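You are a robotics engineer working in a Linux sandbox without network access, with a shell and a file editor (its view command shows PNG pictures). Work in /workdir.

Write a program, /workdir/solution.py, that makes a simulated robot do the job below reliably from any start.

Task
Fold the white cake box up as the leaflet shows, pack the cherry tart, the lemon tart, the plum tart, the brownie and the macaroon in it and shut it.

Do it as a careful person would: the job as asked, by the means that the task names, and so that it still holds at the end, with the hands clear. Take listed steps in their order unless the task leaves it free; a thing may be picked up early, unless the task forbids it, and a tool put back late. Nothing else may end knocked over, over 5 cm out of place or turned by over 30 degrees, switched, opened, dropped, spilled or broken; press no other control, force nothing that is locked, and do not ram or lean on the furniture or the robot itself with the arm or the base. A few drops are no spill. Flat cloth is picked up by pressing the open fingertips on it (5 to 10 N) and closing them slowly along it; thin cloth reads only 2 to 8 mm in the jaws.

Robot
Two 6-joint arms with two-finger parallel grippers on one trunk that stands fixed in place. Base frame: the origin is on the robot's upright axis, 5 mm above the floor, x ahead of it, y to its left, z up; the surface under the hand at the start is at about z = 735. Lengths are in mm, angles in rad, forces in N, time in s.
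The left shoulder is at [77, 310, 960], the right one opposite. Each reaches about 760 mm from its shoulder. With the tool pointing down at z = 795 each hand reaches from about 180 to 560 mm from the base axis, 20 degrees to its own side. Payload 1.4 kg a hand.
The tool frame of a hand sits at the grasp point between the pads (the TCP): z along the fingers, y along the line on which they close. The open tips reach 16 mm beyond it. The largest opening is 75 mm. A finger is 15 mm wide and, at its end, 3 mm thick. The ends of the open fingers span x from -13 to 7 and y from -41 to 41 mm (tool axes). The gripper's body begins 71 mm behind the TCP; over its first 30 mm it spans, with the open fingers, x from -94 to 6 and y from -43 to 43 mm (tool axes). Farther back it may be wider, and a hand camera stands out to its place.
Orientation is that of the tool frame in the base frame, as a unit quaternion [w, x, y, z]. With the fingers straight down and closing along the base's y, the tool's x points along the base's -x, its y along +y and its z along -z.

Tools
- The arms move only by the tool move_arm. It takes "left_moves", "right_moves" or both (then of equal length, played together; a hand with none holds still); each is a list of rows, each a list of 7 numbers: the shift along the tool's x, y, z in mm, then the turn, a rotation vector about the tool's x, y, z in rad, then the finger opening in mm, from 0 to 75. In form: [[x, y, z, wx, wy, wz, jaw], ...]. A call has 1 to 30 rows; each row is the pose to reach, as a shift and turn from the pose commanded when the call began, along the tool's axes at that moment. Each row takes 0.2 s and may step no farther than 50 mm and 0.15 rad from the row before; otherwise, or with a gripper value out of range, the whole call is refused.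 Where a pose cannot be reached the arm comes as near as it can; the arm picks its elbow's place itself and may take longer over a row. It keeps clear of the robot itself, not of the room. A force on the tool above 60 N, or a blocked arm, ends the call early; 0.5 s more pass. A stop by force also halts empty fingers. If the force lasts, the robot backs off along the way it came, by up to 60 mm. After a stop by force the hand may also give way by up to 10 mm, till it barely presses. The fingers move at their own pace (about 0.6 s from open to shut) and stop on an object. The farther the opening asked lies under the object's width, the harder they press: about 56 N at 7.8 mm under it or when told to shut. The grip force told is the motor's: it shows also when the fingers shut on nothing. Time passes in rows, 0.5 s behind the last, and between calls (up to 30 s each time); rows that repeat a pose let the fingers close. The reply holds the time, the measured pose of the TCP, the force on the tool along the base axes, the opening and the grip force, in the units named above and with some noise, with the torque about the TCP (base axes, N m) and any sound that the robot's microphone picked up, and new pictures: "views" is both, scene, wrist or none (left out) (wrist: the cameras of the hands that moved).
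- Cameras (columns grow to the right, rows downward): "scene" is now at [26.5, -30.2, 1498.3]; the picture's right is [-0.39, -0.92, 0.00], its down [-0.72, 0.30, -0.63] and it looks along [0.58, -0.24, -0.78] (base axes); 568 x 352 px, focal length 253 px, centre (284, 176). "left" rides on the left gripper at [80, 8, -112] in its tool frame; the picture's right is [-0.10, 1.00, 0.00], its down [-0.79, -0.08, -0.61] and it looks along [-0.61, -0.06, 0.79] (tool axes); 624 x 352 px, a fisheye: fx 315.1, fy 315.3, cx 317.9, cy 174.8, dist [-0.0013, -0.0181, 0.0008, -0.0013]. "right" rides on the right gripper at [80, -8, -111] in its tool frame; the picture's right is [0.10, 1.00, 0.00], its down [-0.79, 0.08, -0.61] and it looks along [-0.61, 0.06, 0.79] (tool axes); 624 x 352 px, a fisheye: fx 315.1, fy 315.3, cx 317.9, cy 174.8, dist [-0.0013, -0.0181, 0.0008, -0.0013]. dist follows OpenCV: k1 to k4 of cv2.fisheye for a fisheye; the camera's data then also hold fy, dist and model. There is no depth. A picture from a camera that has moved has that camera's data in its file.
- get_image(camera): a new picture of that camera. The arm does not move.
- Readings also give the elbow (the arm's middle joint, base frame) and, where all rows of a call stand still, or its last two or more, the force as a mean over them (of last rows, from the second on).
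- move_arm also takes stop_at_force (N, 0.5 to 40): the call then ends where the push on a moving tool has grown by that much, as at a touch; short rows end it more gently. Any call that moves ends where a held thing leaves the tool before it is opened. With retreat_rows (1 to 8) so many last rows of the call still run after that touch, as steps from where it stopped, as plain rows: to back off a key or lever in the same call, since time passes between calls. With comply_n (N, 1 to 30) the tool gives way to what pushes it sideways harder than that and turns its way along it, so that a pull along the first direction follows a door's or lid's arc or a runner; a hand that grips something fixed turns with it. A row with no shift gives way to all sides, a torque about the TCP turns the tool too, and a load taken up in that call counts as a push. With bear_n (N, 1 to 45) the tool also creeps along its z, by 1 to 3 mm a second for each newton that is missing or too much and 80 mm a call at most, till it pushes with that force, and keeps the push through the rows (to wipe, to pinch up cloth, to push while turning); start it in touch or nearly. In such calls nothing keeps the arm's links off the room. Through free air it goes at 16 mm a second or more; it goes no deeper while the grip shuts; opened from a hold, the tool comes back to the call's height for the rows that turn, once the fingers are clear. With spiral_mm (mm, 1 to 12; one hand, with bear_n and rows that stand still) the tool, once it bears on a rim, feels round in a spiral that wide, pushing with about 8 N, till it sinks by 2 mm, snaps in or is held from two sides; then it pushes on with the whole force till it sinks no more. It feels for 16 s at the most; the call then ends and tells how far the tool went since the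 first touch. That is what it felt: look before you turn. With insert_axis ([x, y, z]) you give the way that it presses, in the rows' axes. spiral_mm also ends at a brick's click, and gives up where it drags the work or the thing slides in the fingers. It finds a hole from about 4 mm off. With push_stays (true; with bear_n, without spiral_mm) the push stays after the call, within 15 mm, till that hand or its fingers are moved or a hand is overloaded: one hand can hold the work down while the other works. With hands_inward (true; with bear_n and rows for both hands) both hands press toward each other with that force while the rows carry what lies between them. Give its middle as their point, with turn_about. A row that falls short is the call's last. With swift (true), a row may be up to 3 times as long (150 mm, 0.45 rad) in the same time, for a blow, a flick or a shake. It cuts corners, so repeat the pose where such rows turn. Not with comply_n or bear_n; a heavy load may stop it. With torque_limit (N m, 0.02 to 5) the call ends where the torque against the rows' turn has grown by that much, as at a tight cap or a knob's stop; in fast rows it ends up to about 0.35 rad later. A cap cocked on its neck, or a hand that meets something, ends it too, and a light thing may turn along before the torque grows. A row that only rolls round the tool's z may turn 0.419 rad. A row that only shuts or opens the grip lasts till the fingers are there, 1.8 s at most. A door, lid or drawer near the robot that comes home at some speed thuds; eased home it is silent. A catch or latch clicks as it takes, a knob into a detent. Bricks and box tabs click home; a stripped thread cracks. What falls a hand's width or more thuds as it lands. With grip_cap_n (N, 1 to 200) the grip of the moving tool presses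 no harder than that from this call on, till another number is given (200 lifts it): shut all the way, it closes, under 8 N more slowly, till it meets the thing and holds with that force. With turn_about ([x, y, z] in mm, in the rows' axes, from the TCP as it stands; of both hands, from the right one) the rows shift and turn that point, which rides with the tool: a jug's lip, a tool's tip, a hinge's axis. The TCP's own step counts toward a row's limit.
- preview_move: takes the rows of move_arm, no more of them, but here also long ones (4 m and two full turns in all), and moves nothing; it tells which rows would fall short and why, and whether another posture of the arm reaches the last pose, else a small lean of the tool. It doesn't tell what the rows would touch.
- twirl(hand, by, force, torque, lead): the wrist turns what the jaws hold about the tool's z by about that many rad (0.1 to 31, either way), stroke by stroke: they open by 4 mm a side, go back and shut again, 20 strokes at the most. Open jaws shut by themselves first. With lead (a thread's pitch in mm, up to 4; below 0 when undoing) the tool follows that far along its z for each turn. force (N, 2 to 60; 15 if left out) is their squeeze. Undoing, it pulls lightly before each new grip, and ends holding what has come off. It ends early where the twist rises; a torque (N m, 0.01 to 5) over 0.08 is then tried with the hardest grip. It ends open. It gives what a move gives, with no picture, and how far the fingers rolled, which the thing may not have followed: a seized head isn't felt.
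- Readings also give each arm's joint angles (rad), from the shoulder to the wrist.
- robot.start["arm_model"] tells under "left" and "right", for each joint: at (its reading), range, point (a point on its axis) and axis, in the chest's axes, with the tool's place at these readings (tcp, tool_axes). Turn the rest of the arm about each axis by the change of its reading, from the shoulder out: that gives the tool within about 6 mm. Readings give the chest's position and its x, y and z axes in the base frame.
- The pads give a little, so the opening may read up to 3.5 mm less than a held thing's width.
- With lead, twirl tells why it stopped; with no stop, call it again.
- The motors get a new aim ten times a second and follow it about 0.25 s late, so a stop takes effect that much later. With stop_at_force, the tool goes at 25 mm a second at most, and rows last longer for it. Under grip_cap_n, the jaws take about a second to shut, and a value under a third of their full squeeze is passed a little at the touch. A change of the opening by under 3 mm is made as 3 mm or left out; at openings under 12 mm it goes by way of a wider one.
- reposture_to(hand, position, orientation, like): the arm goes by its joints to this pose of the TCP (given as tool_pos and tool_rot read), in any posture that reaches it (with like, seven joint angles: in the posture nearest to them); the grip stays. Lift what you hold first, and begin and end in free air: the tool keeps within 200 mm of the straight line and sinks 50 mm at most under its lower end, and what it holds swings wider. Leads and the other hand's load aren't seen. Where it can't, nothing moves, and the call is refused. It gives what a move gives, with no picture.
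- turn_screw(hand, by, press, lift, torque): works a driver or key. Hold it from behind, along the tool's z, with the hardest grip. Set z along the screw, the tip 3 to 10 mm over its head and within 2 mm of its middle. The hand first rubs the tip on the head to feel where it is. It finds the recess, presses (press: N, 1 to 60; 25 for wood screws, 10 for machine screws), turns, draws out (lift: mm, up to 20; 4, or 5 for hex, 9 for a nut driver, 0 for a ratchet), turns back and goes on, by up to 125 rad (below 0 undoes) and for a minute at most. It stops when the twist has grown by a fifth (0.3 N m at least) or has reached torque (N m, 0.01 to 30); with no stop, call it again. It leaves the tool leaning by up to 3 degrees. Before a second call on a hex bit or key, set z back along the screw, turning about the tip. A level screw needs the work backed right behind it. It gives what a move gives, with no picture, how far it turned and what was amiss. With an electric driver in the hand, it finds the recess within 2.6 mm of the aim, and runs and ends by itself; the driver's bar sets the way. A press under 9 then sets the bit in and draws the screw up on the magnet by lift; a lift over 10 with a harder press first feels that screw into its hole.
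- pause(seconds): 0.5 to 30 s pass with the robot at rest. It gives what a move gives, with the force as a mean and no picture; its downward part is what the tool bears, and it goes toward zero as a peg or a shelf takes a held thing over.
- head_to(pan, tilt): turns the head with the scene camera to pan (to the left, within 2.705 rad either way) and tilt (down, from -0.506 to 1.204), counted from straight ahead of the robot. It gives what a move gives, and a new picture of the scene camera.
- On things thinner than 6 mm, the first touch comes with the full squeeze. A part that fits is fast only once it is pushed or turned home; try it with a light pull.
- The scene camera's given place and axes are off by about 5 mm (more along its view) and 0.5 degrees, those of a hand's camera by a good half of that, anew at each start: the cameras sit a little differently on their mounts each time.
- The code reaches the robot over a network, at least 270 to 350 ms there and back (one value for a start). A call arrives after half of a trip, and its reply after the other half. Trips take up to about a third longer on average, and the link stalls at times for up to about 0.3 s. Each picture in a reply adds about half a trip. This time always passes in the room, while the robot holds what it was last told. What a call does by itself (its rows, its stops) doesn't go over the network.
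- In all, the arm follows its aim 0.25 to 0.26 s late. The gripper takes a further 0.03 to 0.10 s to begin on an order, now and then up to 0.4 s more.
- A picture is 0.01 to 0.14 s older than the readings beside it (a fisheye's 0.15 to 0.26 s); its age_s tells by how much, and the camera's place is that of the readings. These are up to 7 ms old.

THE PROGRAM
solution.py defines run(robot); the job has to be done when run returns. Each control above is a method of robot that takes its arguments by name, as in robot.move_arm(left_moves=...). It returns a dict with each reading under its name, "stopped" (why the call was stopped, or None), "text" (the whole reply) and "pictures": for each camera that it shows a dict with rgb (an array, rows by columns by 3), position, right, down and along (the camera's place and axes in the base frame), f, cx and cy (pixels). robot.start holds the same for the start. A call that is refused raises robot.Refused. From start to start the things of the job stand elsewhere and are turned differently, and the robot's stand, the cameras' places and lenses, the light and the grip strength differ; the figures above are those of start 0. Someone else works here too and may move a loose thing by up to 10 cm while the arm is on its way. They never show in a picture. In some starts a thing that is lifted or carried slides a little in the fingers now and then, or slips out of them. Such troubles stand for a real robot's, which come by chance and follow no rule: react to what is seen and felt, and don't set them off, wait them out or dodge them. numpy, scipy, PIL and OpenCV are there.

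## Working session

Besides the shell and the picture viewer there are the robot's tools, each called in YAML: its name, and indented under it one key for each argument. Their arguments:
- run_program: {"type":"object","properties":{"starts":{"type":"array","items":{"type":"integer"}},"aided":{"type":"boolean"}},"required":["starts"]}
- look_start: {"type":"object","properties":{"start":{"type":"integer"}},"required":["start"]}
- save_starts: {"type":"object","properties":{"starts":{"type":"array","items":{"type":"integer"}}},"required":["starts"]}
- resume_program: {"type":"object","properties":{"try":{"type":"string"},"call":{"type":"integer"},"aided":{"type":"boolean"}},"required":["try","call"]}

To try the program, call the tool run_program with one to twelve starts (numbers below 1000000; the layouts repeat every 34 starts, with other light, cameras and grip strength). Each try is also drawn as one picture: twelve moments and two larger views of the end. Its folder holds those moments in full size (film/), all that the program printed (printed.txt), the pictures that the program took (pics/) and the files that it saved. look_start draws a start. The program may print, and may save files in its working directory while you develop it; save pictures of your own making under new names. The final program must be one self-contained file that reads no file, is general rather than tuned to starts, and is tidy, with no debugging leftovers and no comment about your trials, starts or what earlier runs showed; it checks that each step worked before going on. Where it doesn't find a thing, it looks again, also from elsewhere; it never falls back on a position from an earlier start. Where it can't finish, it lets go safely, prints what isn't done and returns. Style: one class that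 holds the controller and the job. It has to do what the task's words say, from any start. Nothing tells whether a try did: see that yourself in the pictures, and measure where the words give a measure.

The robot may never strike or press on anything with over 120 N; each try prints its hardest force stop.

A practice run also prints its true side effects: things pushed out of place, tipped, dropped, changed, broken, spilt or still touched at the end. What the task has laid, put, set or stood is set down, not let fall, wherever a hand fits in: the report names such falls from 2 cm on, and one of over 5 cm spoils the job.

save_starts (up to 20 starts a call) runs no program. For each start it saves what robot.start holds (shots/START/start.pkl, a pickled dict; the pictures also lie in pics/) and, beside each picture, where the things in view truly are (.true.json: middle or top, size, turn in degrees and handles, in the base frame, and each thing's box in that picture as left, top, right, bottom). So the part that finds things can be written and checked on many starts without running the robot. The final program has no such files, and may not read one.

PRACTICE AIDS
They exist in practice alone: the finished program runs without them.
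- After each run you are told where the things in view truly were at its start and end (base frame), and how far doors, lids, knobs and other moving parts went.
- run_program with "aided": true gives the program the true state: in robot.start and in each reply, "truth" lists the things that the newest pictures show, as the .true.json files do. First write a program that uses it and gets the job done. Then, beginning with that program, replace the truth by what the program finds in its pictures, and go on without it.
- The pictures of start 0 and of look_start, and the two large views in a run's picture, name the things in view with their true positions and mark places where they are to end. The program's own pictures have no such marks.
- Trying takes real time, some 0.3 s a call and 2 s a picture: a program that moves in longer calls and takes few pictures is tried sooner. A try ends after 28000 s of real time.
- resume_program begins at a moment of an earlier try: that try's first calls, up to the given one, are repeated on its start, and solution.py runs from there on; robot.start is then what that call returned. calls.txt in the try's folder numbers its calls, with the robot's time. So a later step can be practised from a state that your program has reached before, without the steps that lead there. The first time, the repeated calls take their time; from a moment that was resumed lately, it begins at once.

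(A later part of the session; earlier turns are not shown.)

```bash
cat /tmp/et1.txt /tmp/et2.txt | sed 's/_start/_/'
```

```text
186_184 70 bearR | true   -2 s 83 | A   -0 s 83 16/16 | B   -2 s 64 12/25 | true   90 s 84 C   90 s 83 14/39
186_184 80 bearL | true    0 s 83 | A   -1 s 84 25/29 | B   -0 s 84 31/41 | true   88 s 83 C   90 s 82 31/39
186_184 90 fearR | true   -2 s 70 | A   -6 s 83  3/19 | B   -2 s 69 20/32 | true   78 s 84 C   80 s 84 34/71
186_184 107 fearL | true    0 s 83 | A    0 s 84 36/44 | B    0 s 84 36/44 | true   80 s 83 C   81 s 83 38/47
186_191 73 bearR | true  -10 s 86 | A  -11 s 85 25/26 | B  -11 s 85 25/26 | true   90 s 85 C   91 s 85 18/41
186_191 81 bearL | true  -27 s 87 | A  -28 s 87 33/39 | B  -28 s 86 33/39 | true   90 s 87 C   90 s 86 29/49
186_191 89 fearR | true  -10 s 85 | A  -10 s 85 19/19 | B  -11 s 85 19/19 | true   80 s 86 C   82 s 86 33/41
186_191 98 fearL | true  -27 s 87 | A  -28 s 88 23/37 | B  -28 s 88 23/37 | true   83 s 88 C   78 s 92 12/35
178_133 72 bearR | true   -6 s 84 | A   -6 s 85 18/18 | B   -6 s 85 18/18 | true   89 s 84 C   90 s 84 12/39
178_133 82 bearL | true    1 s 82 | A    1 s 83 37/40 | B    2 s 84 37/40 | true   88 s 83 C   89 s 82 21/42
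178_133 91 fearR | true   -6 s 84 | A   -7 s 84 19/19 | B   -7 s 84 18/19 | true   82 s 84 C   84 s 84 31/41
178_133 99 fearL | true    1 s 83 | A    1 s 83 36/43 | B    0 s 84 36/43 | true   75 s 82 C   76 s 82 32/49
178_134 62 bearR | true   -5 s 85 | A   -5 s 85 25/29 | B    4 s 73  1/11 | true   90 s 84 C   91 s 83 25/32
178_134 70 bearL | true   -4 s 84 | A   -4 s 85 29/37 | B   -4 s 85 29/37 | true   91 s 85 C   92 s 84 32/40
178_134 83 fearR | true   -5 s 86 | A   -5 s 86 15/19 | B   -5 s 87 15/19 | true   82 s 86 C   84 s 86 33/42
178_134 91 fearL | true   -4 s 84 | A   -4 s 85 30/43 | B   -4 s 85 30/43 | true   78 s 85 C   78 s 84 36/44
178_136 61 bearR | true   -6 s 85 | A   -7 s 84 27/29 | B   -7 s 85 27/29 | true   89 s 84 C   90 s 83 21/45
178_136 77 bearL | true   -6 s 85 | A   -6 s 85 34/39 | B   -6 s 86 34/39 | true   89 s 85 C   90 s 84 32/41
178_136 86 fearR | true   -6 s 85 | A   -7 s 85 19/19 | B   -7 s 85 19/19 | true   78 s 85 C   79 s 85 34/41
178_136 94 fearL | true   -6 s 85 | A   -6 s 85 25/42 | B   -7 s 86 24/42 | true   82 s 85 C   78 s 89 12/36
178_139 59 bearR | true   -3 s 84 | A   -3 s 85 26/30 | B   -3 s 85 26/30 | true   88 s 84 C   88 s 84 18/30
178_139 69 bearL | true   -4 s 84 | A   -4 s 84 20/22 | B   -5 s 84 20/22 | true   89 s 84 C   89 s 83 16/42
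178_139 83 fearR | true   -3 s 84 | A   -4 s 84 19/19 | B   -4 s 84 19/19 | true   78 s 83 C   79 s 83 34/41
178_139 94 fearL | true   -4 s 84 | A   -5 s 84 28/32 | B   -4 s 88 11/32 | true   83 s 84 C   85 s 84 35/50
178_143 74 bearR | true  -10 s 86 | A  -11 s 85 18/18 | B   12 s 66  1/15 | true   90 s 85 C   92 s 84 11/39
178_143 85 bearL | true   -9 s 87 | A   -9 s 88 31/37 | B   -9 s 88 31/37 | true   90 s 87 C   91 s 86 31/39
178_143 95 fearR | true  -10 s 85 | A  -11 s 84 27/30 | B   -2 s 77 12/19 | true   81 s 86 C   83 s 85 31/41
178_143 103 fearL | true   -9 s 87 | A  -10 s 88 23/39 | B  -10 s 88 24/39 | true   82 s 87 C   77 s 91 11/35
178_150 72 bearR | true   -5 s 83 | A   -6 s 84 17/18 | B   18 s 68  2/16 | true   89 s 84 C   91 s 83 18/39
178_150 89 bearL | true   -6 s 85 | A   -6 s 85 31/38 | B   -6 s 86 31/38 | true   90 s 85 C   92 s 84 25/38
178_150 100 fearR | true   -7 s 81 | A   -8 s 82 19/19 | B   -9 s106 10/32 | true   -4 s 81 C   -5 s 80 19/26
178_150 103 fearR | true   -4 s 81 | A   -5 s 81 19/19 | B   -5 s 81 19/19 | true   -4 s 81 C   -5 s 81 17/23
178_150 106 fearR | true   -4 s 81 | A   -5 s 81 19/19 | B   -2 s 74 12/19 | true   -4 s 81 C   -4 s 81 17/25
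178_150 117 fearR | true   -4 s 81 | A   -6 s 81 19/19 | B   -4 s106 13/32 | true   -4 s 82 C   -5 s 82 18/25
178_150 125 fearL | true   -6 s 85 | A   -7 s 85 25/35 | B   -7 s 86 25/35 | true   -5 s 85 C TROUBLE
178_150 141 fearL | true   -5 s 85 | A   -5 s 86 22/29 | B   -5 s 86 22/29 | true   -6 s 85 C   -6 s 84 23/27
178_150 144 fearL | true   -6 s 85 | A   -6 s 85 19/29 | B   -6 s 85 19/29 | true   -6 s 85 C   -6 s 84 21/27
178_150 147 fearL | true   -6 s 85 | A   -6 s 85 22/29 | B   -6 s 85 23/29 | true   -6 s 85 C   -6 s 84 21/25
178_150 160 fearL | true   -6 s 85 | A   -6 s 85 20/29 | B   -5 s 86 20/29 | true   -6 s 85 C   -6 s 84 23/27
178_150 163 fearL | true   -6 s 85 | A   -5 s 85 21/29 | B   -6 s 85 21/29 | true   -6 s 85 C   -6 s 84 21/27
178_150 166 fearL | true   -6 s 85 | A   -6 s 85 22/29 | B   -6 s 85 22/29 | true   -6 s 85 C   -6 s 84 20/27
178_150 177 fearL | true   -6 s 85 | A   -6 s 85 21/29 | B   -5 s 85 22/29 | true   -6 s 85 C   -6 s 84 25/27
178_150 180 fearL | true   -6 s 85 | A   -5 s 85 18/29 | B   -6 s 85 18/29 | true   -6 s 85 C   -6 s 84 21/27
178_150 183 fearL | true   -6 s 85 | A   -6 s 85 19/29 | B   -6 s 85 19/29 | true   -5 s 85 C   -6 s 84 22/27
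178_152 90 bearR | true  -17 s 86 | A  -18 s 85 27/30 | B  -18 s 85 27/30 | true   90 s 85 C   93 s 85 26/39
178_152 99 bearL | true   -6 s 86 | A   -6 s 86 27/27 | B   -6 s 86 27/27 | true   90 s 85 C   91 s 84 25/42
178_152 108 fearR | true  -17 s 85 | A  -18 s 85 29/34 | B  -18 s 86 25/34 | true   82 s 86 C   84 s 86 33/41
178_152 121 fearL | true   -6 s 85 | A   -6 s 85 31/42 | B   -6 s 85 31/42 | true   81 s 86 C   82 s 86 37/44
178_154 102 bearR | true    1 s 82 | A    1 s 83 20/25 | B    9 s 68  9/25 | true   90 s 82 C   91 s 82 26/34
178_154 112 bearL | true   -4 s 85 | A   -4 s 85 29/38 | B   -4 s 85 28/38 | true   90 s 85 C   92 s 85 24/47
178_154 121 fearR | true    1 s 82 | A    1 s 83 13/20 | B   -2 s110  6/32 | true   81 s 83 C   82 s 82 34/41
178_154 134 fearL | true   -3 s 85 | A   -4 s 85 30/42 | B   -4 s 85 30/42 | true   81 s 84 C   81 s 84 36/43
178_160 59 bearR | true   -4 s 84 | A   -3 s 84 18/18 | B   -1 s 77 13/18 | true   89 s 84 C   91 s 83 16/39
178_160 69 bearL | true   -4 s 84 | A   -4 s 84 33/36 | B   -4 s 84 34/37 | true   90 s 84 C   91 s 83 23/46
178_160 78 fearR | true   -4 s 84 | A   -4 s 84 19/19 | B   -3 s 85 19/19 | true   79 s 84 C   81 s 84 30/41
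178_160 90 fearL | true   -4 s 84 | A   -4 s 84 24/37 | B   -4 s 84 25/38 | true   80 s 84 C   80 s 84 34/44
178_161 92 bearR | true    0 s 82 | A    0 s 82 19/19 | B   -2 s 65 12/28 | true   89 s 82 C   91 s 81 11/39
178_161 100 bearL | true    1 s 84 | A    2 s 85 32/39 | B    2 s 84 32/39 | true   90 s 84 C   89 s 83 24/45
178_161 108 fearR | true   -0 s 82 | A    0 s 83 19/19 | B   68 s108  2/19 | true   81 s 82 C   83 s 82 32/41
178_161 120 fearL | true    1 s 84 | A    1 s 84 33/42 | B    1 s 84 34/42 | true   78 s 84 C   79 s 84 34/46
175_147 71 bearR | true   -1 s 83 | A   -1 s 84 28/34 | B    6 s 68 10/31 | true   88 s 84 C   90 s 83 30/37
175_147 81 bearL | true   -3 s 84 | A   -3 s 84 19/21 | B   -3 s 84 19/21 | true   90 s 82 C   91 s 81 33/40
175_147 90 fearR | true   -1 s 82 | A   -3 s 82 18/19 | B   -2 s 81 19/19 | true   74 s 88 C   75 s 87 34/41
175_147 99 fearL | true   -3 s 82 | A   -4 s 82 21/38 | B   -4 s 83 22/38 | true   82 s 83 C   73 s 91 12/36
175_148 54 bearR | true    1 s 83 | A    2 s 83 18/18 | B    2 s 84 18/18 | true   89 s 83 C   91 s 83 15/39
175_148 62 bearL | true   -1 s 83 | A   -0 s 84 23/26 | B   -0 s 84 23/26 | true   90 s 83 C   90 s 83 23/42
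175_148 71 fearR | true    1 snan | A    6 s 83  9/19 | B    6 s 83  9/19 | true   79 s 84 C   81 s 83 31/41
175_148 83 fearL | true   -1 s 83 | A   -0 s 84 30/42 | B   -1 s 84 29/41 | true   80 s 84 C   79 s 83 37/45
175_149 69 bearR | true    0 s 82 | A    0 s 82 20/21 | B   -1 s 80 20/21 | true   89 s 82 C   89 s 81 13/39
175_149 79 bearL | true    1 s 83 | A    0 s 84 14/19 | B    0 s 84 14/19 | true   90 s 84 C   91 s 83 28/36
175_149 89 fearR | true    0 s 82 | A   -0 s 82 19/19 | B   12 s 65  3/16 | true   81 s 82 C   84 s 82 30/41
175_149 97 fearL | true    1 s 84 | A    1 s 84 34/42 | B    0 s 84 35/42 | true   79 s 84 C   79 s 83 34/44
175_150 73 bearR | true   -5 s 83 | A   -5 s 84 15/16 | B   -3 s 68 12/23 | true   89 s 84 C   92 s 84 18/39
175_150 83 bearL | true   -6 s 85 | A   -6 s 86 16/19 | B   -6 s 86 16/19 | true   90 s 85 C   91 s 84 26/46
175_150 92 fearR | true   -4 s 84 | A   -5 s 84 19/19 | B   74 s 66  5/37 | true   80 s 83 C   82 s 83 30/41
175_150 100 fearL | true   -6 s 85 | A   -7 s 86 25/37 | B   -7 s 86 25/37 | true   83 s 85 C   77 s 90 13/35
175_151 59 bearR | true   -8 s 85 | A   -8 s 84 31/33 | B    5 s 70  5/29 | true   89 s 84 C   90 s 84 16/45
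175_151 69 bearL | true   -9 s 84 | A  -10 s 84 22/22 | B  -10 s 84 22/22 | true   89 s 86 C   90 s 84 27/41
175_151 78 fearR | true   -8 s 84 | A   -9 s 84 19/19 | B   -9 s 84 19/19 | true   80 s 84 C   82 s 84 31/41
175_151 87 fearL | true  -10 s 86 | A  -11 s 86 30/32 | B  -11 s 86 30/32 | true   79 s 86 C   78 s 86 36/45
175_152 93 bearR | true  -20 s 87 | A  -22 s 84 18/32 | B  -22 s 83 18/31 | true  -46 s 74 C   12 s 74  1/14
175_152 96 bearR | true  -46 s 74 | A  -48 s 74 13/29 | B   12 s 61  1/15 | true  -64 s 74 C   16 s 74  1/17
175_152 99 bearR | true  -64 s 74 | A    2 s 74  6/18 | B   12 s 61  1/15 | true  -76 s 74 C   28 s 74  2/18
175_152 111 bearR | true  -76 s 74 | A    0 s 74  8/21 | B   -0 s 75  9/21 | true  -78 s 74 C   22 s 74  3/15
175_152 114 bearR | true  -78 s 74 | A    0 s 74  7/21 | B    0 s 74  8/21 | true  -81 s 74 C   22 s 74  3/14
175_152 117 bearR | true  -81 s 74 | A    0 s 74  7/21 | B    0 s 74  9/21 | true  -81 s 74 C   24 s 74  3/14
175_152 127 bearR | true  -81 s 74 | A    2 s 75  6/14 | B   15 s 62  1/13 | true  -83 s 74 C   34 s 74  2/18
175_152 130 bearR | true  -83 s 74 | A    3 s 74  6/15 | B   16 s 62  1/13 | true  -83 s 74 C   34 s 74  2/18
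175_152 133 bearR | true  -83 s 74 | A    3 s 74  6/14 | B   16 s 62  1/13 | true  -84 s 74 C   34 s 74  2/18
175_152 144 bearR | true  -84 s 74 | A   -8 s 74  2/10 | B  100 s 58  2/16 | true  -84 s 74 C   92 s 76  2/30
175_152 154 bearL | true   -3 s 85 | A   -3 s 85 20/24 | B   -3 s 86 20/24 | true   88 s 85 C   90 s 84 26/45
175_152 162 fearR | true  -11 s 74 | A  -12 s 74 26/32 | B  -12 s 74 27/32 | true   78 s 74 C   81 s 75 37/41
175_152 174 fearL | true   -3 s 85 | A   -3 s 85 27/40 | B   -2 s 85 26/40 | true   81 s 85 C   83 s 85 32/44
175_153 71 bearR | true   -0 s 81 | A   -1 s 80 22/23 | B   -1 s 80 22/23 | true   88 s 81 C   89 s 81 11/39
175_153 80 bearL | true   -6 s 84 | A   -6 s 85 16/21 | B   -6 s 86 16/21 | true   89 s 83 C   90 s 82 31/39
175_153 89 fearR | true   -0 s 81 | A   -1 s 81 19/19 | B   -1 s 81 19/19 | true   79 s 81 C   81 s 81 31/41
175_153 97 fearL | true   -5 s 83 | A   -6 s 83 26/31 | B   -8 s 85 18/31 | true   78 s 85 C   80 s 85 32/44
175_154 82 bearR | true    1 s 82 | A    1 s 83 14/14 | B   -2 s 66 12/23 | true   89 s 83 C   91 s 82 18/39
175_154 91 bearL | true   -3 s 85 | A   -2 s 85 25/27 | B   -2 s 85 25/27 | true   89 s 85 C   89 s 84 26/47
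175_154 100 fearR | true    1 snan | A    1 s 84 12/17 | B   10 s 68  4/15 | true   82 s 83 C   83 s 82 34/41
175_154 112 fearL | true   -2 s 85 | A   -1 s 85 16/27 | B   -2 s 85 17/27 | true   81 s 84 C   81 s 84 34/44
175_155 77 bearR | true    0 s 82 | A   -0 s 82 12/12 | B    3 s 72 13/29 | true   90 s 82 C   90 s 81 26/34
175_155 87 bearL | true   -1 s 84 | A   -1 s 85 14/20 | B   -2 s 86 15/20 | true   90 s 84 C   91 s 84 31/39
175_155 96 fearR | true    0 s 82 | A    1 s 83 12/19 | B   -2 s106 12/32 | true   80 s 82 C   81 s 82 33/41
175_155 105 fearL | true   -0 s 84 | A   -0 s 85 13/28 | B   74 s 60  5/36 | true   82 s 84 C   84 s 84 39/49
175_156 61 bearR | true   -8 s 84 | A   -8 s 83 26/30 | B   -8 s 84 26/30 | true   89 s 84 C   91 s 83 18/39
175_156 69 bearL | true   -5 s 84 | A   -5 s 85 26/28 | B   -5 s 85 26/28 | true   88 s 85 C   89 s 84 29/48
175_156 78 fearR | true   -8 s 84 | A   -8 s 83 21/22 | B   -8 s 83 22/24 | true   82 s 85 C   83 s 84 32/41
175_156 87 fearL | true   -5 snan | A   -6 s 85 11/27 | B   -6 s 86 14/28 | true   82 s 85 C   82 s 84 35/48
175_157 73 bearR | true   -6 s 84 | A   -6 s 85 25/29 | B   -7 s 73  5/11 | true   90 s 84 C   90 s 82 25/33
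175_157 83 bearL | true   -1 s 84 | A   -2 s 85 12/19 | B   -2 s 86 12/19 | true   89 s 84 C   90 s 84 25/41
175_157 94 fearR | true   -6 s 84 | A   -7 s 84 13/13 | B   75 s 62  5/25 | true   84 s 85 C   84 s 84 37/46
175_157 105 fearL | true   -1 s 84 | A   -1 s 84 20/30 | B   28 s108  5/30 | true   83 s 85 C   84 s 84 35/49
175_158 68 bearR | true   -7 s 85 | A   -7 s 85 22/22 | B   -7 s 85 22/22 | true   90 s 84 C   92 s 83 19/39
175_158 76 bearL | true   -2 s 85 | A   -2 s 85 21/23 | B   -2 s 85 21/23 | true   90 s 85 C   90 s 84 23/46
175_158 88 fearR | true   -6 snan | A   -7 s 85 28/29 | B   -5 s 68 14/24 | true   82 s 85 C   83 s 85 27/41
175_158 97 fearL | true   -2 s 85 | A   -1 s 86 33/42 | B   -1 s 86 34/42 | true   78 s 85 C   80 s 85 33/44
```

```bash
cd /workdir/dev; python3 - <<'P'
from ed import sub
sub('p0_head.py',"GUESSES = {'inner': (0, 30, 57, 99), 'lid': (0, 15, 30, 45, 60, 95)}","GUESSES = {'inner': (0, 30, 57, 99), 'lid': (0, 15, 30, 45, 60, 95)} | {name: (-45, -25, -5) for name in NAMES if 'ear' in name}")
sub('p0_head.py',"SPLAY = 56.","SPLAY = 64.")
sub('p4_fold.py','''    def hover(self, hand, make, views='both'):
        """Brings a hand to the waypoint that make() gives and looks, till the box is seen to have stayed."""''','''    def hover(self, hand, make, *changed, views='both'):
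        """Brings a hand to the waypoint that make() gives and looks, till the box and the named creases are seen to have stayed."""''')
sub('p4_fold.py',"hold=2, views=views, grip=200))\n","hold=2, views=views, grip=200), *changed)\n")
sub('p7_shut.py',"self.lid_ways(rear)[0][0], 'scene')","self.lid_ways(rear)[0][0], views='scene')")
sub('p4_fold.py',"self.hover(hand, lambda: self.ear_ways(name, stance)[0])","self.hover(hand, lambda: self.ear_ways(name, stance)[0], name)")
sub('p4_fold.py',"        path = finer([(-31, 43, end), (2 - flare,","""        ahead, out = polar(LENGTH[name], max(0., -self.angle(name)))
        out = max(31., out + 25)
        path = finer([(-out, out + 12, end + ahead - LENGTH[name]), (2 - flare,""")
sub('et.py',"a=go(revive(L,last),h,n,n)","a=''")
P
grep -n "out + 12" -B6 -A4 p4_fold.py
cat p[0-9]*_*.py dbg.py > lib.py
(OMP_NUM_THREADS=1 python3 et.py '186_*' '178_*' > /tmp/et1.txt 2>&1 &) ; (OMP_NUM_THREADS=1 python3 et.py '175_*' > /tmp/et2.txt 2>&1 &) ; sleep 1; cat ../solution.py
```

```text
308-            return self.astride(frame, stance._replace(along=sense * (83.2 + beyond)), inner, 0, inner + outer, height)
309-
310-        pinch = 6.5 if name.startswith('bear') else 22.5
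311-        end = 36 + .6 * stance.pitch if stance.flip == sense else 52 - .3 * stance.pitch
312-        ahead, out = polar(LENGTH[name], max(0., -self.angle(name)))
313-        out = max(31., out + 25)
314:        path = finer([(-out, out + 12, end + ahead - LENGTH[name]), (2 - flare, 10 + flare, end), (16, 10 + flare, end - 6),
315-                      (28, 10 + flare, end - 21), (33, 9 + flare, 5), (28, 4, -18), (pinch, 1.5, -28)], 3)
316-        away = finer([path[-1], (30, 2, -24), (52, 2, -20)], 3)
317-        return (at(*path[0], 62), [at(*point) for point in path],
318-                [at(*point) for point in away] + [at(52, 16, -20), at(52, 16, -20, 62), at(37, 38, 5, 75)])
def run(robot):
    print(robot.start['stopped']); print(robot.start['text'][:1500])
```

resume_program:
  try: "185_start184"
  call: 46

```text
start 184: the program ran to its end; ended at 176 s after 0 calls; force stops 0; side effects: cake box is still touched; cake box left side is still touched; picture: runs/189_start184/film.png
truly, at the start (base frame, mm): white cake box middle [394.0, -280.0, 737.0], turned 165.0 degrees; cherry tart middle [428.0, 33.0, 758.0], turned -72.0 degrees; white cake box inside top [394.0, -282.0, 739.0], turned 165.0 degrees; lemon tart middle [405.0, 109.0, 758.0], turned -35.0 degrees; plum tart middle [381.0, 186.0, 758.0], turned 2.0 degrees; brownie middle [489.0, 89.0, 759.0], turned -64.0 degrees; macaroon middle [462.0, 175.0, 760.0], turned -72.0 degrees; cooling board middle [440.0, 121.0, 741.0], turned 18.0 degrees; white cake box right front ear middle [309.0, -145.0, 737.0], turned to -0.0 degrees (shut 90.0, open 0.0); white cake box wall top middle [428.0, -154.0, 737.0], turned to 0.0 degrees (shut 90.0, open 0.0); white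 cake box right side middle [281.0, -250.0, 737.0], turned to -0.0 degrees (shut 90.0, open 0.0); white cake box front wall middle [422.0, -177.0, 737.0], turned to -0.1 degrees (shut 90.0, open 0.0); white cake box inner wall middle [434.0, -131.0, 737.0], turned to 0.0 degrees (shut 90.0, open 0.0); white cake box right back ear middle [254.0, -353.0, 737.0], turned to 0.0 degrees (shut 90.0, open 0.0); white cake box left front ear middle [535.0, -206.0, 737.0], turned to -0.0 degrees (shut 90.0, open 0.0); white cake box back wall middle [366.0, -384.0, 737.0], turned to -0.0 degrees (shut 90.0, open 0.0)
truly, at the end (base frame, mm): white cake box middle [360.0, -273.0, 737.0], turned 166.0 degrees; cherry tart middle [428.0, 33.0, 758.0], turned -72.0 degrees; white cake box inside top [359.0, -275.0, 738.0], turned 166.0 degrees; lemon tart middle [405.0, 109.0, 758.0], turned -35.0 degrees; plum tart middle [381.0, 186.0, 758.0], turned 2.0 degrees; brownie middle [489.0, 89.0, 759.0], turned -64.0 degrees; macaroon middle [462.0, 175.0, 760.0], turned -72.0 degrees; white cake box left side middle [467.0, -299.0, 752.0], turned to 48.5 degrees (shut 90.0, open 0.0); white cake box left back ear middle [441.0, -402.0, 752.0], turned to 0.1 degrees (shut 90.0, open 0.0); white cake box left front ear middle [492.0, -193.0, 752.0], turned to 0.0 degrees (shut 90.0, open 0.0); white cake box front wall middle [385.0, -169.0, 737.0], turned to 0.1 degrees (shut 90.0, open 0.0); white cake box back wall middle [334.0, -377.0, 737.0], turned to 0.1 degrees (shut 90.0, open 0.0); white cake box wall top middle [390.0, -145.0, 737.0], turned to -0.0 degrees (shut 90.0, open 0.0); white cake box inner wall middle [396.0, -123.0, 737.0], turned to -0.0 degrees (shut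 90.0, open 0.0); box leaflet middle [647.0, -320.0, 868.0], turned -97.0 degrees; white cake box right side middle [263.0, -250.0, 758.0], turned to 82.7 degrees (shut 90.0, open 0.0)
truly, parts that move: white cake box right front ear turns from 90 (shut) to 0 (open) degrees: -0 at the start, -14.6 to 1.2 on the way, 1.2 at the end; white cake box wall top turns from 90 (shut) to 0 (open) degrees: 0 at the start, 0 to 0 on the way, -0 at the end; white cake box right side turns from 90 (shut) to 0 (open) degrees: -0 at the start, -0 to 141.3 on the way, 82.7 at the end; white cake box front wall turns from 90 (shut) to 0 (open) degrees: -0.1 at the start, -0.1 to 0.1 on the way, 0.1 at the end; white cake box inner wall turns from 90 (shut) to 0 (open) degrees: 0 at the start, 0 to 0 on the way, -0 at the end; white cake box right back ear turns from 90 (shut) to 0 (open) degrees: 0 at the start, -14.5 to 1.2 on the way, 1.2 at the end; white cake box left front ear turns from 90 (shut) to 0 (open) degrees: -0 at the start, -0 to -0 on the way, 0 at the end; white cake box back wall turns from 90 (shut) to 0 (open) degrees: -0 at the start, -0 to 0.1 on the way, 0.1 at the end
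None
t: 176.0
left_tool_pos: [242.1, 485.2, 1003.1]
left_tool_rot: [-0.032, 0.02, 0.999, 0.002]
left_ft_force: [1.0, 0.0, -0.6]
left_moment: [-0.01, -0.01, 0.03]
left_gripper_width: 75.1
left_grasp_force: 0.1
left_joint angles: [-0.658, 0.117, 0.0, 1.623, 1.449, 1.613, -0.696]
left_elbow: [100.0, 331.2, 1222.1]
right_tool_pos: [450.2, -296.6, 767.7]
right_tool_rot: [0.227, 0.78, 0.561, 0.162]
right_ft_force: [4.7, -0.6, 17.0]
right_moment: [0.2, -0.16, 0.1]
right_gripper_width: 47.5
right_grasp_force: 4.9
right_joint angles: [-0.033, 0.466, 0.0, 2.443, -0.312, 1.726, 1.819]
right_elbow: [198.2, -305.1, 1196.1]
right joints allow a turn about the tool's z of: [0.175, -4.014]
chest position: [-0.3, -0.2, 960.0]
chest axes: [[1.0, 0.0, 0.0002], [0.0, 1.0, -0.0002], [-0.0002, 0.0002, 1.0]]
head pan, tilt: [-0.152, 1.002]
```

```bash
cat /tmp/et1.txt /tmp/et2.txt | sed 's/_start/_/' | python3 -c "
import sys,re
n=0
for l in sys.stdin:
    n+=1
    m=re.search(r'true +(\S+) s *(\S+) \|.*B +(\S+) s *(\S+) .*true +(\S+) s *(\S+) C +(\S+) s *(\S+)',l)
    if not m: print(l,end=''); continue
    v=list(map(float,m.groups()))
    if max(abs(v[0]-v[2]),abs(v[1]-v[3]),abs(v[4]-v[6]),abs(v[5]-v[7]))>6.5: print(l,end='')
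print(n)"
```

```text
186_191 98 fearL | true  -27 s 87 | A  | B  -28 s 88 23/37 | true   83 s 88 C    6 s 86  9/18
178_133 72 bearR | true   -6 s 84 | A  | B   -6 s 85 18/18 | true   89 s 84 C    4 s 85  3/13
178_150 125 fearL | true   -6 s 85 | A  | B   -7 s 86 25/35 | true   -5 s 85 C TROUBLE
175_150 73 bearR | true   -5 s 83 | A  | B   -3 s 68 12/23 | true   89 s 84 C   92 s 84 18/39
175_151 59 bearR | true   -8 s 85 | A  | B   -6 s 70 10/30 | true   89 s 84 C   90 s 84 16/45
175_152 93 bearR | true  -20 s 87 | A  | B   -2 s 85 12/17 | true  -46 s 74 C  -48 s 74 17/33
175_152 99 bearR | true  -64 s 74 | A  | B   -1 s 79  9/18 | true  -76 s 74 C   28 s 74  2/18
175_152 111 bearR | true  -76 s 74 | A  | B   -0 s 75  9/21 | true  -78 s 74 C   22 s 74  3/15
175_152 114 bearR | true  -78 s 74 | A  | B    0 s 74  8/21 | true  -81 s 74 C   22 s 74  3/14
175_152 117 bearR | true  -81 s 74 | A  | B    0 s 74  9/21 | true  -81 s 74 C   24 s 74  3/14
175_152 127 bearR | true  -81 s 74 | A  | B   -1 s 79  9/15 | true  -83 s 74 C   34 s 74  2/18
175_152 130 bearR | true  -83 s 74 | A  | B   -1 s 80  9/15 | true  -83 s 74 C   34 s 74  2/18
175_152 133 bearR | true  -83 s 74 | A  | B   -1 s 79 10/15 | true  -84 s 74 C   35 s 74  3/18
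175_152 144 bearR | true  -84 s 74 | A  | B  -60 s 58  2/17 | true  -84 s 74 C  -21 s 74  2/10
175_154 82 bearR | true    1 s 82 | A  | B   -2 s 67 12/23 | true   89 s 83 C   91 s 82 18/39
75
```

```bash
cd /workdir/dev; pkill -f et.py; python3 - <<'P'
from ed import sub
sub('p0_head.py'," | {name: (-45, -25, -5) for name in NAMES if 'ear' in name}","")
sub('p4_fold.py',"self.see(reply, PANELS[name][0], name)","self.see(reply, name, PANELS[name][0], name)")
sub('p4_fold.py',"at(37, 38, 5, 75)])","at(37, 38, 5 - 25 * stance.flip * sense, 75)])")
sub('et.py',"b=go(S,h,n,side,n)","b=go(S,h,n,n,side,n)")
sub('et.py',"r,n,side,n)","r,n,n,side,n)")
P
cat p[0-9]*_*.py dbg.py > lib.py
(OMP_NUM_THREADS=1 python3 et.py '186_*' '178_*' '175_*' > /tmp/et1.txt 2>&1 &)
cat > ds.py <<'P'
"""how far the command that the force tells of is from the aim"""
from logs import *
import lib
S=lib.CakeBoxPacker.__new__(lib.CakeBoxPacker); out=[]
for run in sum((runs(p) for p in sys.argv[1:]),[]):
    L=load(run)
    for (n,r,e),(_,_,f) in zip(L[1:-1],L[2:]):
        st=f['pre']; S.chest=st['chest']; R=st['reading']
        if r['stopped'] or 'reach' in r['text']: continue
        for h in lib.HANDS:
            q=np.delete(R[h+'_joint angles'],2); w=np.r_[R[h+'_ft_force'],1000*np.array(R[h+'_moment'])]
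            A=S.forward(h,st['aim'][h])[0]
            a=np.linalg.norm(lib.gap(A,S.forward(h,q-S.give(h,q,w))[0])[:3]); b=np.linalg.norm(lib.gap(A,S.forward(h,q)[0])[:3])
            out.append((a,b,np.linalg.norm(w[:3]),run,e['n'],h,e['tag']))
out.sort(reverse=True)
for o in out[:16]: print(f'{o[0]:.0f} {o[1]:.0f} {o[2]:.0f}N',*o[3:])
print(np.percentile([o[0] for o in out],[50,90,99,99.9]),len(out))
print('ratio'); 
for o in [o for o in out if o[0]>.5*o[1]][:12]: print(f'{o[0]:.0f} {o[1]:.0f} {o[2]:.0f}N',*o[3:])
P
python3 ds.py '178_*' '175_*' '169_*' '186_*'
cd ..; for r in 183_start173 183_start174 185_start188 185_start189 185_start192; do echo $r; ls runs/$r/pics/*.png | sed 's/.*\///; s/_left.png/l/; s/_scene.png/s/; s/_right.png/r/' | tail -75 | tr '\n' ' '; echo; done
```

```text
186 9 25N 178_start154 194 left attempt/double_wall/squeeze_home
177 6 24N 178_start154 196 left failed/let_go/lift_off
172 20 29N 178_start154 193 left attempt/double_wall/squeeze_home
168 0 24N 178_start154 201 left exp/attempt/look_again
168 0 24N 178_start154 200 left exp/attempt/look_again
168 0 24N 178_start154 199 left exp/attempt/look_again
131 2 14N 175_start156 191 left raise_back/hold_down/hover
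127 6 14N 178_start154 97 left fold_ear/hold_down/hover
121 5 14N 175_start151 221 left work/attempt/pack
119 9 13N 169_start138 272 left attempt/pack/set_down
119 5 12N 175_start156 215 left attempt/pack/set_down
117 7 14N 175_start153 233 left attempt/pack/set_down
117 6 13N 175_start158 265 right attempt/pack/take
116 6 13N 175_start157 214 left raise_back/hold_down/hover
116 5 14N 169_start143 301 right attempt/pack/take
116 5 14N 178_start152 3 right survey/take_stock/calibrate
[ 13.8  35.   71.5 110.2] 19782
ratio
186 9 25N 178_start154 194 left attempt/double_wall/squeeze_home
177 6 24N 178_start154 196 left failed/let_go/lift_off
172 20 29N 178_start154 193 left attempt/double_wall/squeeze_home
168 0 24N 178_start154 201 left exp/attempt/look_again
168 0 24N 178_start154 200 left exp/attempt/look_again
168 0 24N 178_start154 199 left exp/attempt/look_again
131 2 14N 175_start156 191 left raise_back/hold_down/hover
127 6 14N 178_start154 97 left fold_ear/hold_down/hover
121 5 14N 175_start151 221 left work/attempt/pack
119 9 13N 169_start138 272 left attempt/pack/set_down
119 5 12N 175_start156 215 left attempt/pack/set_down
117 7 14N 175_start153 233 left attempt/pack/set_down
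183_start173
267s 271l 271s 273r 273s 276r 276s 282s 283r 283s 286l 286s 288r 288s 291r 291s 297r 297s 300r 300s 302s 303l 304l 310l 310s 312l 315s 316l 317l 323l 323s 325l 327s 328l 329l 334l 334s 335l 335s 343s 344r 344s 346s 347l 348l 352l 352s 354l 357s 358l 359l 365l 365s 367l 369s 370l 371l 384l 384s 386l 389s 390l 390s 394l 394s 396l 396s 397l 397s 404l 404s 405l 405r 405s 412s 
183_start174
298r 298s 305r 305s 308r 308s 309r 309s 312r 312s 316l 316s 318r 318s 321r 321s 327r 327s 330r 330s 332s 333l 334l 340l 340s 342l 344s 345l 346l 350l 350s 351l 351s 358s 359r 359s 361s 362l 363l 369l 369s 371l 373s 374l 375l 379l 379s 381l 383s 384l 385l 390l 390s 392l 394s 395l 396l 408l 408s 410l 412s 413l 413s 417l 417s 419l 419s 420l 420s 424l 424s 425l 425r 425s 428s 
185_start188
189s 197r 197s 200r 200s 203r 203s 204r 204s 212r 212s 215r 215s 218r 218s 221l 221s 223r 223s 226r 226s 231r 231s 234r 234s 236s 237l 238l 242l 242s 243l 243s 251s 252r 252s 254s 255s 256l 257l 261l 261s 263l 266s 267l 268l 272l 272s 274l 276s 277l 278l 282l 282s 284l 286s 287l 288l 301l 301s 303l 305s 306l 306s 310l 310s 312l 312s 313l 313s 319l 319s 320l 320r 320s 323s 
185_start189
336s 337l 338l 342l 342s 344l 346s 347l 348l 354l 354s 356l 358s 359l 360l 365l 365s 367l 369s 370l 371l 380l 380s 382l 384s 385l 385s 389l 389s 391l 391s 392l 392s 403s 404l 404s 406s 407l 407s 411l 411s 413l 413s 424s 425l 425s 427s 428l 428s 432l 432s 434l 434s 435l 435s 436l 436s 437l 437s 448s 449l 449s 451s 452l 452s 456l 456s 458l 458s 463l 463s 464l 464r 464s 467s 
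185_start192
222s 225r 225s 228l 228s 230r 230s 241s 242r 242s 245l 245s 247r 247s 250r 250s 255r 255s 258r 258s 260s 261l 262l 266l 266s 268l 271s 272l 273l 277l 277s 278l 278s 285s 286r 286s 288s 289l 290l 295l 295s 297l 299s 300l 301l 307l 307s 309l 311s 312l 313l 317l 317s 319l 321s 322l 323l 332l 332s 334l 336s 337l 337s 341l 341s 343l 343s 344l 344s 350l 350s 351l 351r 351s 358s 
```

```bash
cd /workdir; python3 dev/pv.py 4 .75 185_188:238l:242l:242s:243l 185_192:273l:277l:277s:278l 183_173:329l:334l:334s:335l 183_174:346l:350l:350s:351l; for r in 185_start188:222,238 185_start192:256,270 183_start173:305,325 183_start174:325,345; do echo $r; sed -n "${r#*:}p" runs/${r%:*}/calls.txt | awk '{printf "%s:%s%s ",$1,$2,($4=="move_arm"?"":$4)}'; echo; done
```

```text
185_start188:222,238
222:978.3 223:979.6 224:981.1 225:985.5 226:989.9 227:992.3 228:999.5 229:1000.5 230:1001.5reposture_to 231:1002.6 232:1004.0 233:1005.0reposture_to 234:1006.0 235:1006.4get_image 236:1011.5 237:1016.4 238:1016.8get_image 
185_start192:256,270
256:1073.9 257:1074.3get_image 258:1080.0 259:1081.9 260:1083.4 261:1084.9 262:1089.4 263:1092.6 264:1097.5 265:1104.2 266:1105.3reposture_to 267:1106.4 268:1107.9 269:1109.0reposture_to 270:1110.1 
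183_start173:305,325
305:1360.4 306:1364.9 307:1369.2 308:1372.3 309:1375.7 310:1382.9 311:1383.2get_image 312:1389.4 313:1391.2 314:1392.6 315:1394.2 316:1395.4 317:1399.9 318:1402.4 319:1407.4 320:1414.6 321:1415.9 322:1417.0reposture_to 323:1418.0 324:1419.5 325:1420.6reposture_to 
183_start174:325,345
325:1371.1 326:1374.3 327:1381.4 328:1381.7get_image 329:1386.7 330:1388.5 331:1389.8 332:1391.2 333:1395.5 334:1398.7 335:1404.5 336:1411.2 337:1412.2reposture_to 338:1413.2 339:1414.6 340:1415.6reposture_to 341:1416.6 342:1416.9get_image 343:1421.9 344:1426.8 345:1427.1get_image 
```

View /tmp/a.png

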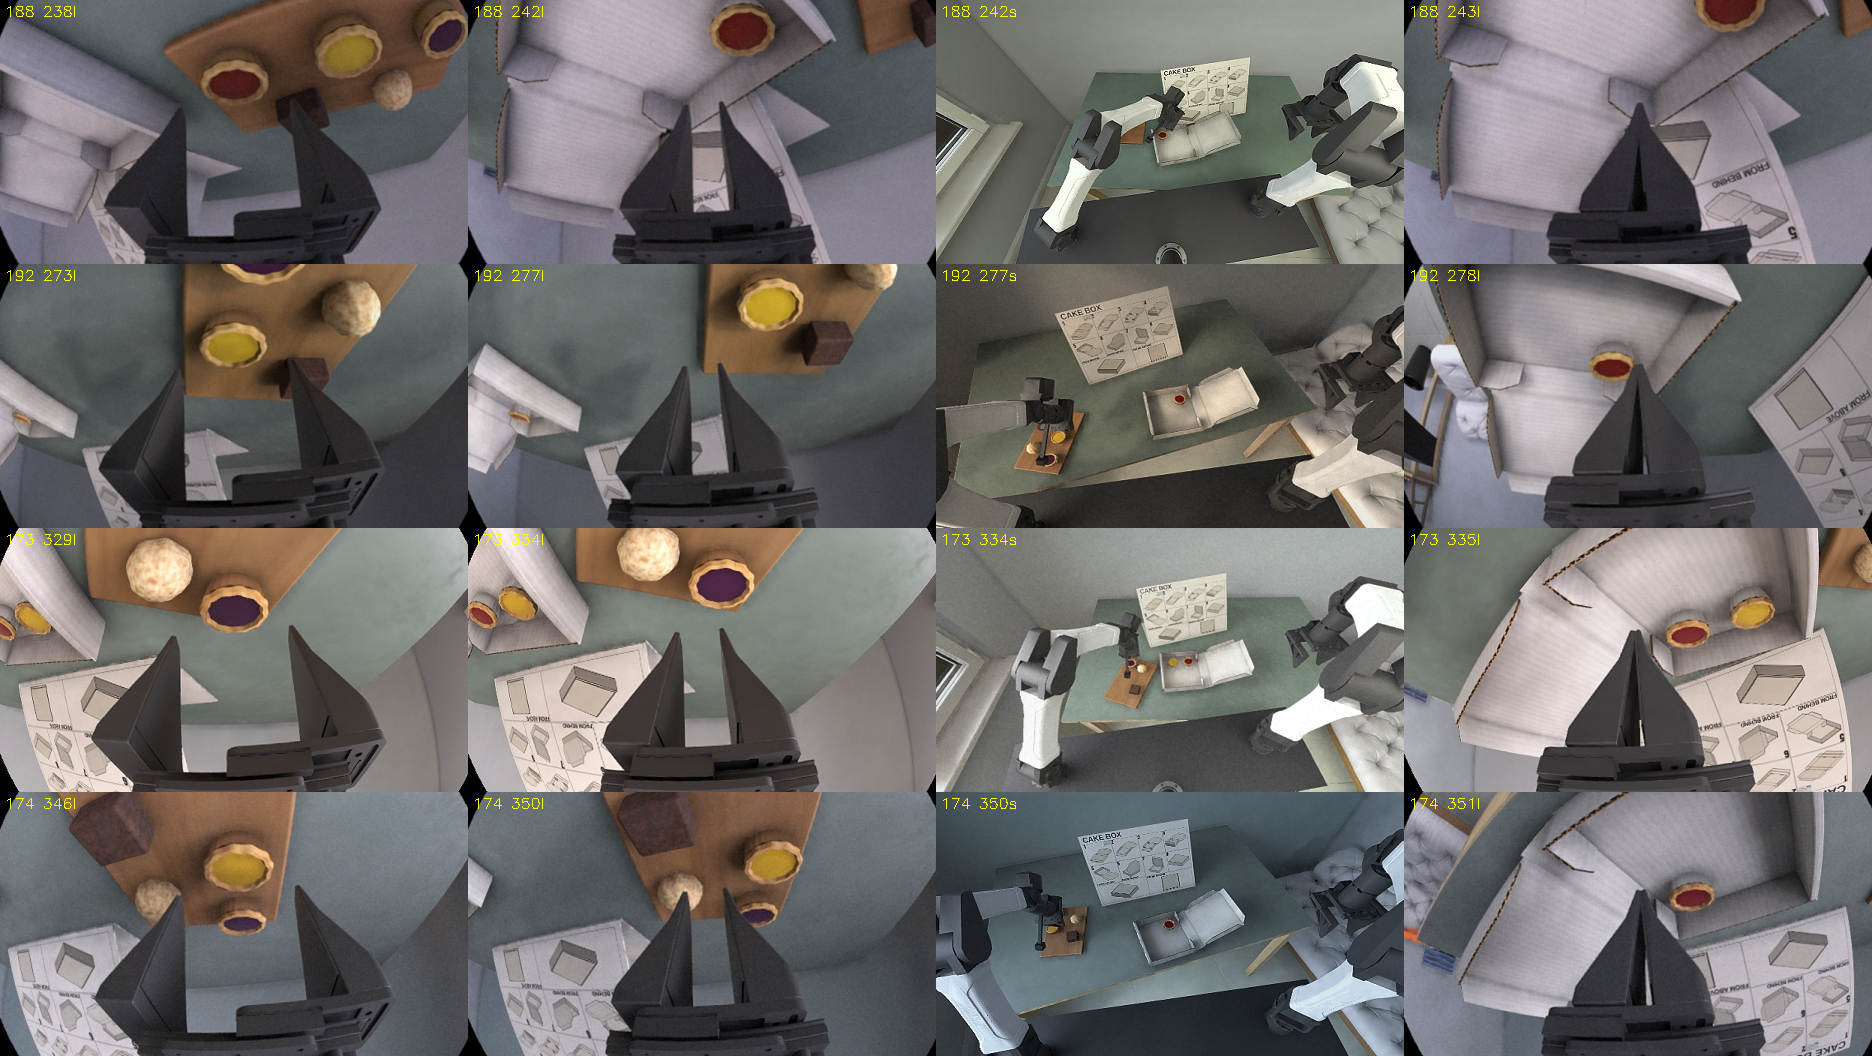

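```bash
cd /workdir/dev; cat > sl.py <<'P'
from logs import *
import lib,collections
rows=[]
for run in sum((runs(p) for p in sys.argv[1:]),[]):
    L=load(run)
    for i in range(1,len(L)-2):
        (_,r,e),(_,r2,e2)=L[i],L[i+1]
        if 'set_jaws' in e['tag'] and e2['tag'].endswith('pack'):
            h='left' if 'left_moves' in e['args'] else 'right'
            left=e['pre'].get('left'); kind=list(lib.PASTRIES)[6-left] if left and 2<=left<=6 else '?'
            t=next((t for t in r2.get('truth',[]) if t['name']==kind),None); b=next((t for t in r2.get('truth',[]) if t['name']=='white cake box'),None)
            pitch=np.degrees(np.arccos(-e['pre']['goal'][h][0][2,2]))
            rows.append((run,kind,r[h+'_gripper_width'],r[h+'_grasp_force'],r2[h+'_gripper_width'],r2[h+'_grasp_force'],t['foot_top_z'][0]-b['centre'][2]+1.5 if t and b else np.nan,t['tilt'] if t else np.nan,pitch,(r2['stopped'] or '')[:18]))
for k in lib.PASTRIES:
    v=np.array([r[2:9] for r in rows if r[1]==k and not r[-1]],float)
    print(k,len(v)); 
    for n,c in zip('w g w2 g2 foot tilt pitch'.split(),v.T): print('   ',n,np.nanpercentile(c,[0,10,50,90,100]).round(1))
for r in rows:
    if r[-1] or r[4]<18 or r[7]>25: print(*[round(x,1) if isinstance(x,float) else x for x in r])
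P
python3 sl.py '178_*' '175_*' '169_*' '16[0-8]_*'; cat /tmp/et1.txt | sed 's/_start/_/' | python3 -c "
import sys,re
n=0
for l in sys.stdin:
    n+=1
    m=re.search(r'true +(\S+) s *(\S+) \|.*B +(\S+) s *(\S+) .*true +(\S+) s *(\S+) C +(\S+) s *(\S+)',l)
    if not m: print(l,end=''); continue
    v=list(map(float,m.groups()))
    if max(abs(v[0]-v[2]),abs(v[1]-v[3]),abs(v[4]-v[6]),abs(v[5]-v[7]))>6.5 and v[0]>-60: print(l,end='')
print(n)"
```

```text
cherry tart 43
    w [34.7 36.3 39.8 43.6 44.8]
    g [0.4 0.7 2.8 4.2 5.9]
    w2 [34.7 36.3 39.8 43.6 44.8]
    g2 [0.3 0.9 2.7 4.6 5.6]
    foot [56.5 58.5 63.5 67.3 68.5]
    tilt [0. 0. 1. 1. 1.]
    pitch [25.  25.  34.9 35.4 44. ]
lemon tart 43
    w [34.4 35.9 39.6 43.2 45. ]
    g [0.6 1.6 2.9 5.1 6.5]
    w2 [34.6 35.2 39.6 43.2 45. ]
    g2 [0.2 1.6 3.  5.  7.4]
    foot [50.5 57.5 61.5 63.5 65.5]
    tilt [ 0.   0.   1.   2.8 11. ]
    pitch [25. 25. 25. 35. 59.]
plum tart 42
    w [35.  36.5 39.8 43.6 45.1]
    g [0.3 1.3 2.7 4.2 5.4]
    w2 [32.8 36.2 39.8 43.6 45.1]
    g2 [0.2 1.  2.6 3.7 5. ]
    foot [50.5 60.5 63.  66.5 68.5]
    tilt [ 0.   0.1  1.   1.  12. ]
    pitch [24.6 25.  25.  35.  59. ]
brownie 41
    w [30.7 32.6 34.3 37.3 39.2]
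    g [0.6 1.2 2.4 4.6 5.8]
    w2 [29.9 32.6 33.8 37.2 39.2]
    g2 [1.  1.3 2.5 4.6 5.8]
    foot [51.5 59.5 64.5 67.5 68.5]
    tilt [0. 1. 1. 1. 3.]
    pitch [ 5. 25. 25. 35. 35.]
macaroon 42
    w [38.4 38.9 39.8 40.7 42.6]
    g [1.6 1.6 2.1 3.  6.4]
    w2 [38.4 38.9 39.8 40.6 41.1]
    g2 [1.  1.3 2.1 3.  5.9]
    foot [55.5 56.5 59.5 62.4 65.5]
    tilt [0. 0. 1. 1. 1.]
    pitch [15. 25. 25. 35. 44.]
175_start147 lemon tart 45.1 0.3 17.0 0.0 12.5 0 35.0 stopped in row 5 (
175_start151 lemon tart 43.2 0.8 15.1 0.2 -0.5 0 35.0 stopped in row 12 
175_start158 plum tart 37.3 1.4 12.1 0.1 11.5 0 52.0 stopped in row 4 (
169_start141 cherry tart 37.0 1.4 36.7 0.1 12.5 0 25.1 stopped in row 2 (
164_start50 cherry tart 35.9 1.7 31.4 0.1 11.5 0 35.0 stopped in row 3 (
167_start126 brownie 33.3 2.2 32.7 2.4 62.5 1 25.0 stopped in row 23 
16
```

```bash
cd /workdir/dev; cat e_g6.py; python3 - <<'P'
from ed import sub
sub('ds.py',"print('ratio'); ","""import collections
for lo,hi in ((25,35),(35,45),(45,60),(60,80),(80,110),(110,400)):
    v=sorted((o[2],o[1],*o[3:]) for o in out if lo<o[1]<=hi); print(lo,len(v),[round(x[0],1) for x in v[:8]],v[0][1:])
print('ratio'); out=[]""")
sub('ds.py',"for o in out[:16]:","for o in []:")
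sub('p6_pack.py','''        Jaws that shut in one go overshoot, so they close on a brittle pastry step by step. As they make
        no small moves, each step goes by way of a wider opening.''','''        Jaws that shut in one go overshoot or stop short, so they close step by step. As they make
        no small moves, each step goes by way of a wider opening.''')
sub('p6_pack.py','''        if PASTRIES[kind].brittle:
            for jaw in PASTRIES[kind].width - np.arange(-.5, 9, .4):
                self.set_jaws(hand, jaw + 4.5, 2)
                self.set_jaws(hand, jaw, 4)
                if self.holds(hand, 1.5):
                    break
        else:
            self.set_jaws(hand, 0, 10, 1 + .3 * self.failures)
''','''        deepest, step, force = (9, .4, 1.5) if PASTRIES[kind].brittle else (15, .9, 2.2)
        for jaw in PASTRIES[kind].width - np.arange(-.5, deepest, step):
            self.set_jaws(hand, jaw + 4.5, 2)
            self.set_jaws(hand, jaw, 4)
            if self.holds(hand, force):
                break
''')
P
cat > e_g7.py <<'P'
def exp(s):
    s.survey(); s.left=5
    for kind in list(PASTRIES)[:4]:
        try:
            n=len(s.log); hand,start,end=s.take(kind)
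            for k in range(2):
                s.say(kind,f'p{start.pitch}',' '.join(f"{e['args'][hand+'_moves'][-1][6]:.1f}>{r[hand+'_gripper_width']}/{r[hand+'_grasp_force']}" for _,r,e in [l for l in s.log[n:] if 'set_jaws' in l[2]['tag']][1::2][-5:]))
                jaw=s.goal[hand].jaw; up=s.gripping(start,50,jaw)
                s.move(**{hand:[up]},speed=110,hold=2); s.say('   up',s.reading[hand+'_gripper_width'],s.reading[hand+'_grasp_force'])
                s.move(**{hand:[s.gripping(start,8,jaw),s.gripping(start,-1,jaw)._replace(speed=25)]},speed=80,hold=1)
                way=s.gripping(start,0,PASTRIES[kind].width+16); s.move(**{hand:[way]*5})
                n=len(s.log)
                if k<1: s.close_on(hand,kind,way)
            s.move(**{hand:[s.gripping(start,60,70)]},speed=80)
        except Trouble as t: s.failed(kind,t)
P
./mk.sh dev/e_g7.py; python3 ds.py '178_*' '175_*' '169_*' '186_*'
```

```text
def exp(s):
    s.survey(); s.park(*HANDS); s.find_pastries(s.views(s.call('get_image',camera='scene')['pictures'])[0])
    s.berth=lambda hand,kind: np.r_[400,60*(1 if hand=='left' else -1),s.x[2]+50]
    for kind,n in {'cherry tart':20,'lemon tart':20,'plum tart':20}.items():
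        out=[]
        try:
            h,start,end=s.take(kind); W=PASTRIES[kind].width; at=partial(s.gripping,start)
            for k in range(n):
                s.set_jaws(h,W+24,1,200); t=s.reading['t']; s.set_jaws(h,0,10,1)
                out.append(f"{s.reading[h+'_gripper_width']:.1f}:{s.reading[h+'_grasp_force']:.1f}:{s.reading['t']-t:.1f}")
            s.move(**{h:[at(0,W+12)]*6+[at(52,70)]},speed=80,views='wrist')
        except Trouble as t: s.failed('x',t)
        s.say('@',kind,*out)
    s.park(*HANDS); s.call('head_to',pan=2.6,tilt=-.4)
[ 13.8  35.   71.5 110.2] 19782
25 140 [np.float64(0.3), np.float64(1.0), np.float64(2.1), np.float64(2.5), np.float64(3.4), np.float64(3.6), np.float64(4.1), np.float64(4.3)] (np.float64(25.273537908095793), '175_start148', 122, 'left', 'attempt/double_wall/squeeze_home')
35 111 [np.float64(6.3), np.float64(6.5), np.float64(6.5), np.float64(6.9), np.float64(7.0), np.float64(7.1), np.float64(7.1), np.float64(7.3)] (np.float64(36.258752913415385), '169_start145', 167, 'left', 'attempt/double_wall/squeeze_home')
45 325 [np.float64(10.1), np.float64(10.1), np.float64(10.2), np.float64(10.3), np.float64(10.3), np.float64(10.3), np.float64(10.5), np.float64(10.6)] (np.float64(50.742285367247725), '175_start153', 135, 'right', 'double_wall/roll_down/hold_middle')
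60 1094 [np.float64(9.9), np.float64(10.0), np.float64(10.6), np.float64(10.6), np.float64(10.7), np.float64(10.8), np.float64(11.1), np.float64(11.2)] (np.float64(61.814817328481325), '175_start157', 144, 'left', 'double_wall/roll_down/hold_middle')
80 1528 [np.float64(9.3), np.float64(9.8), np.float64(10.8), np.float64(13.8), np.float64(13.8), np.float64(14.5), np.float64(14.6), np.float64(14.8)] (np.float64(84.45315980099686), '178_start136', 136, 'left', 'double_wall/roll_down/hold_middle')
110 1724 [np.float64(13.9), np.float64(14.0), np.float64(14.3), np.float64(14.7), np.float64(14.7), np.float64(15.1), np.float64(15.1), np.float64(15.2)] (np.float64(161.4208321761528), '175_start154', 33, 'right', 'stroke_flap/bend/bend')
ratio
```

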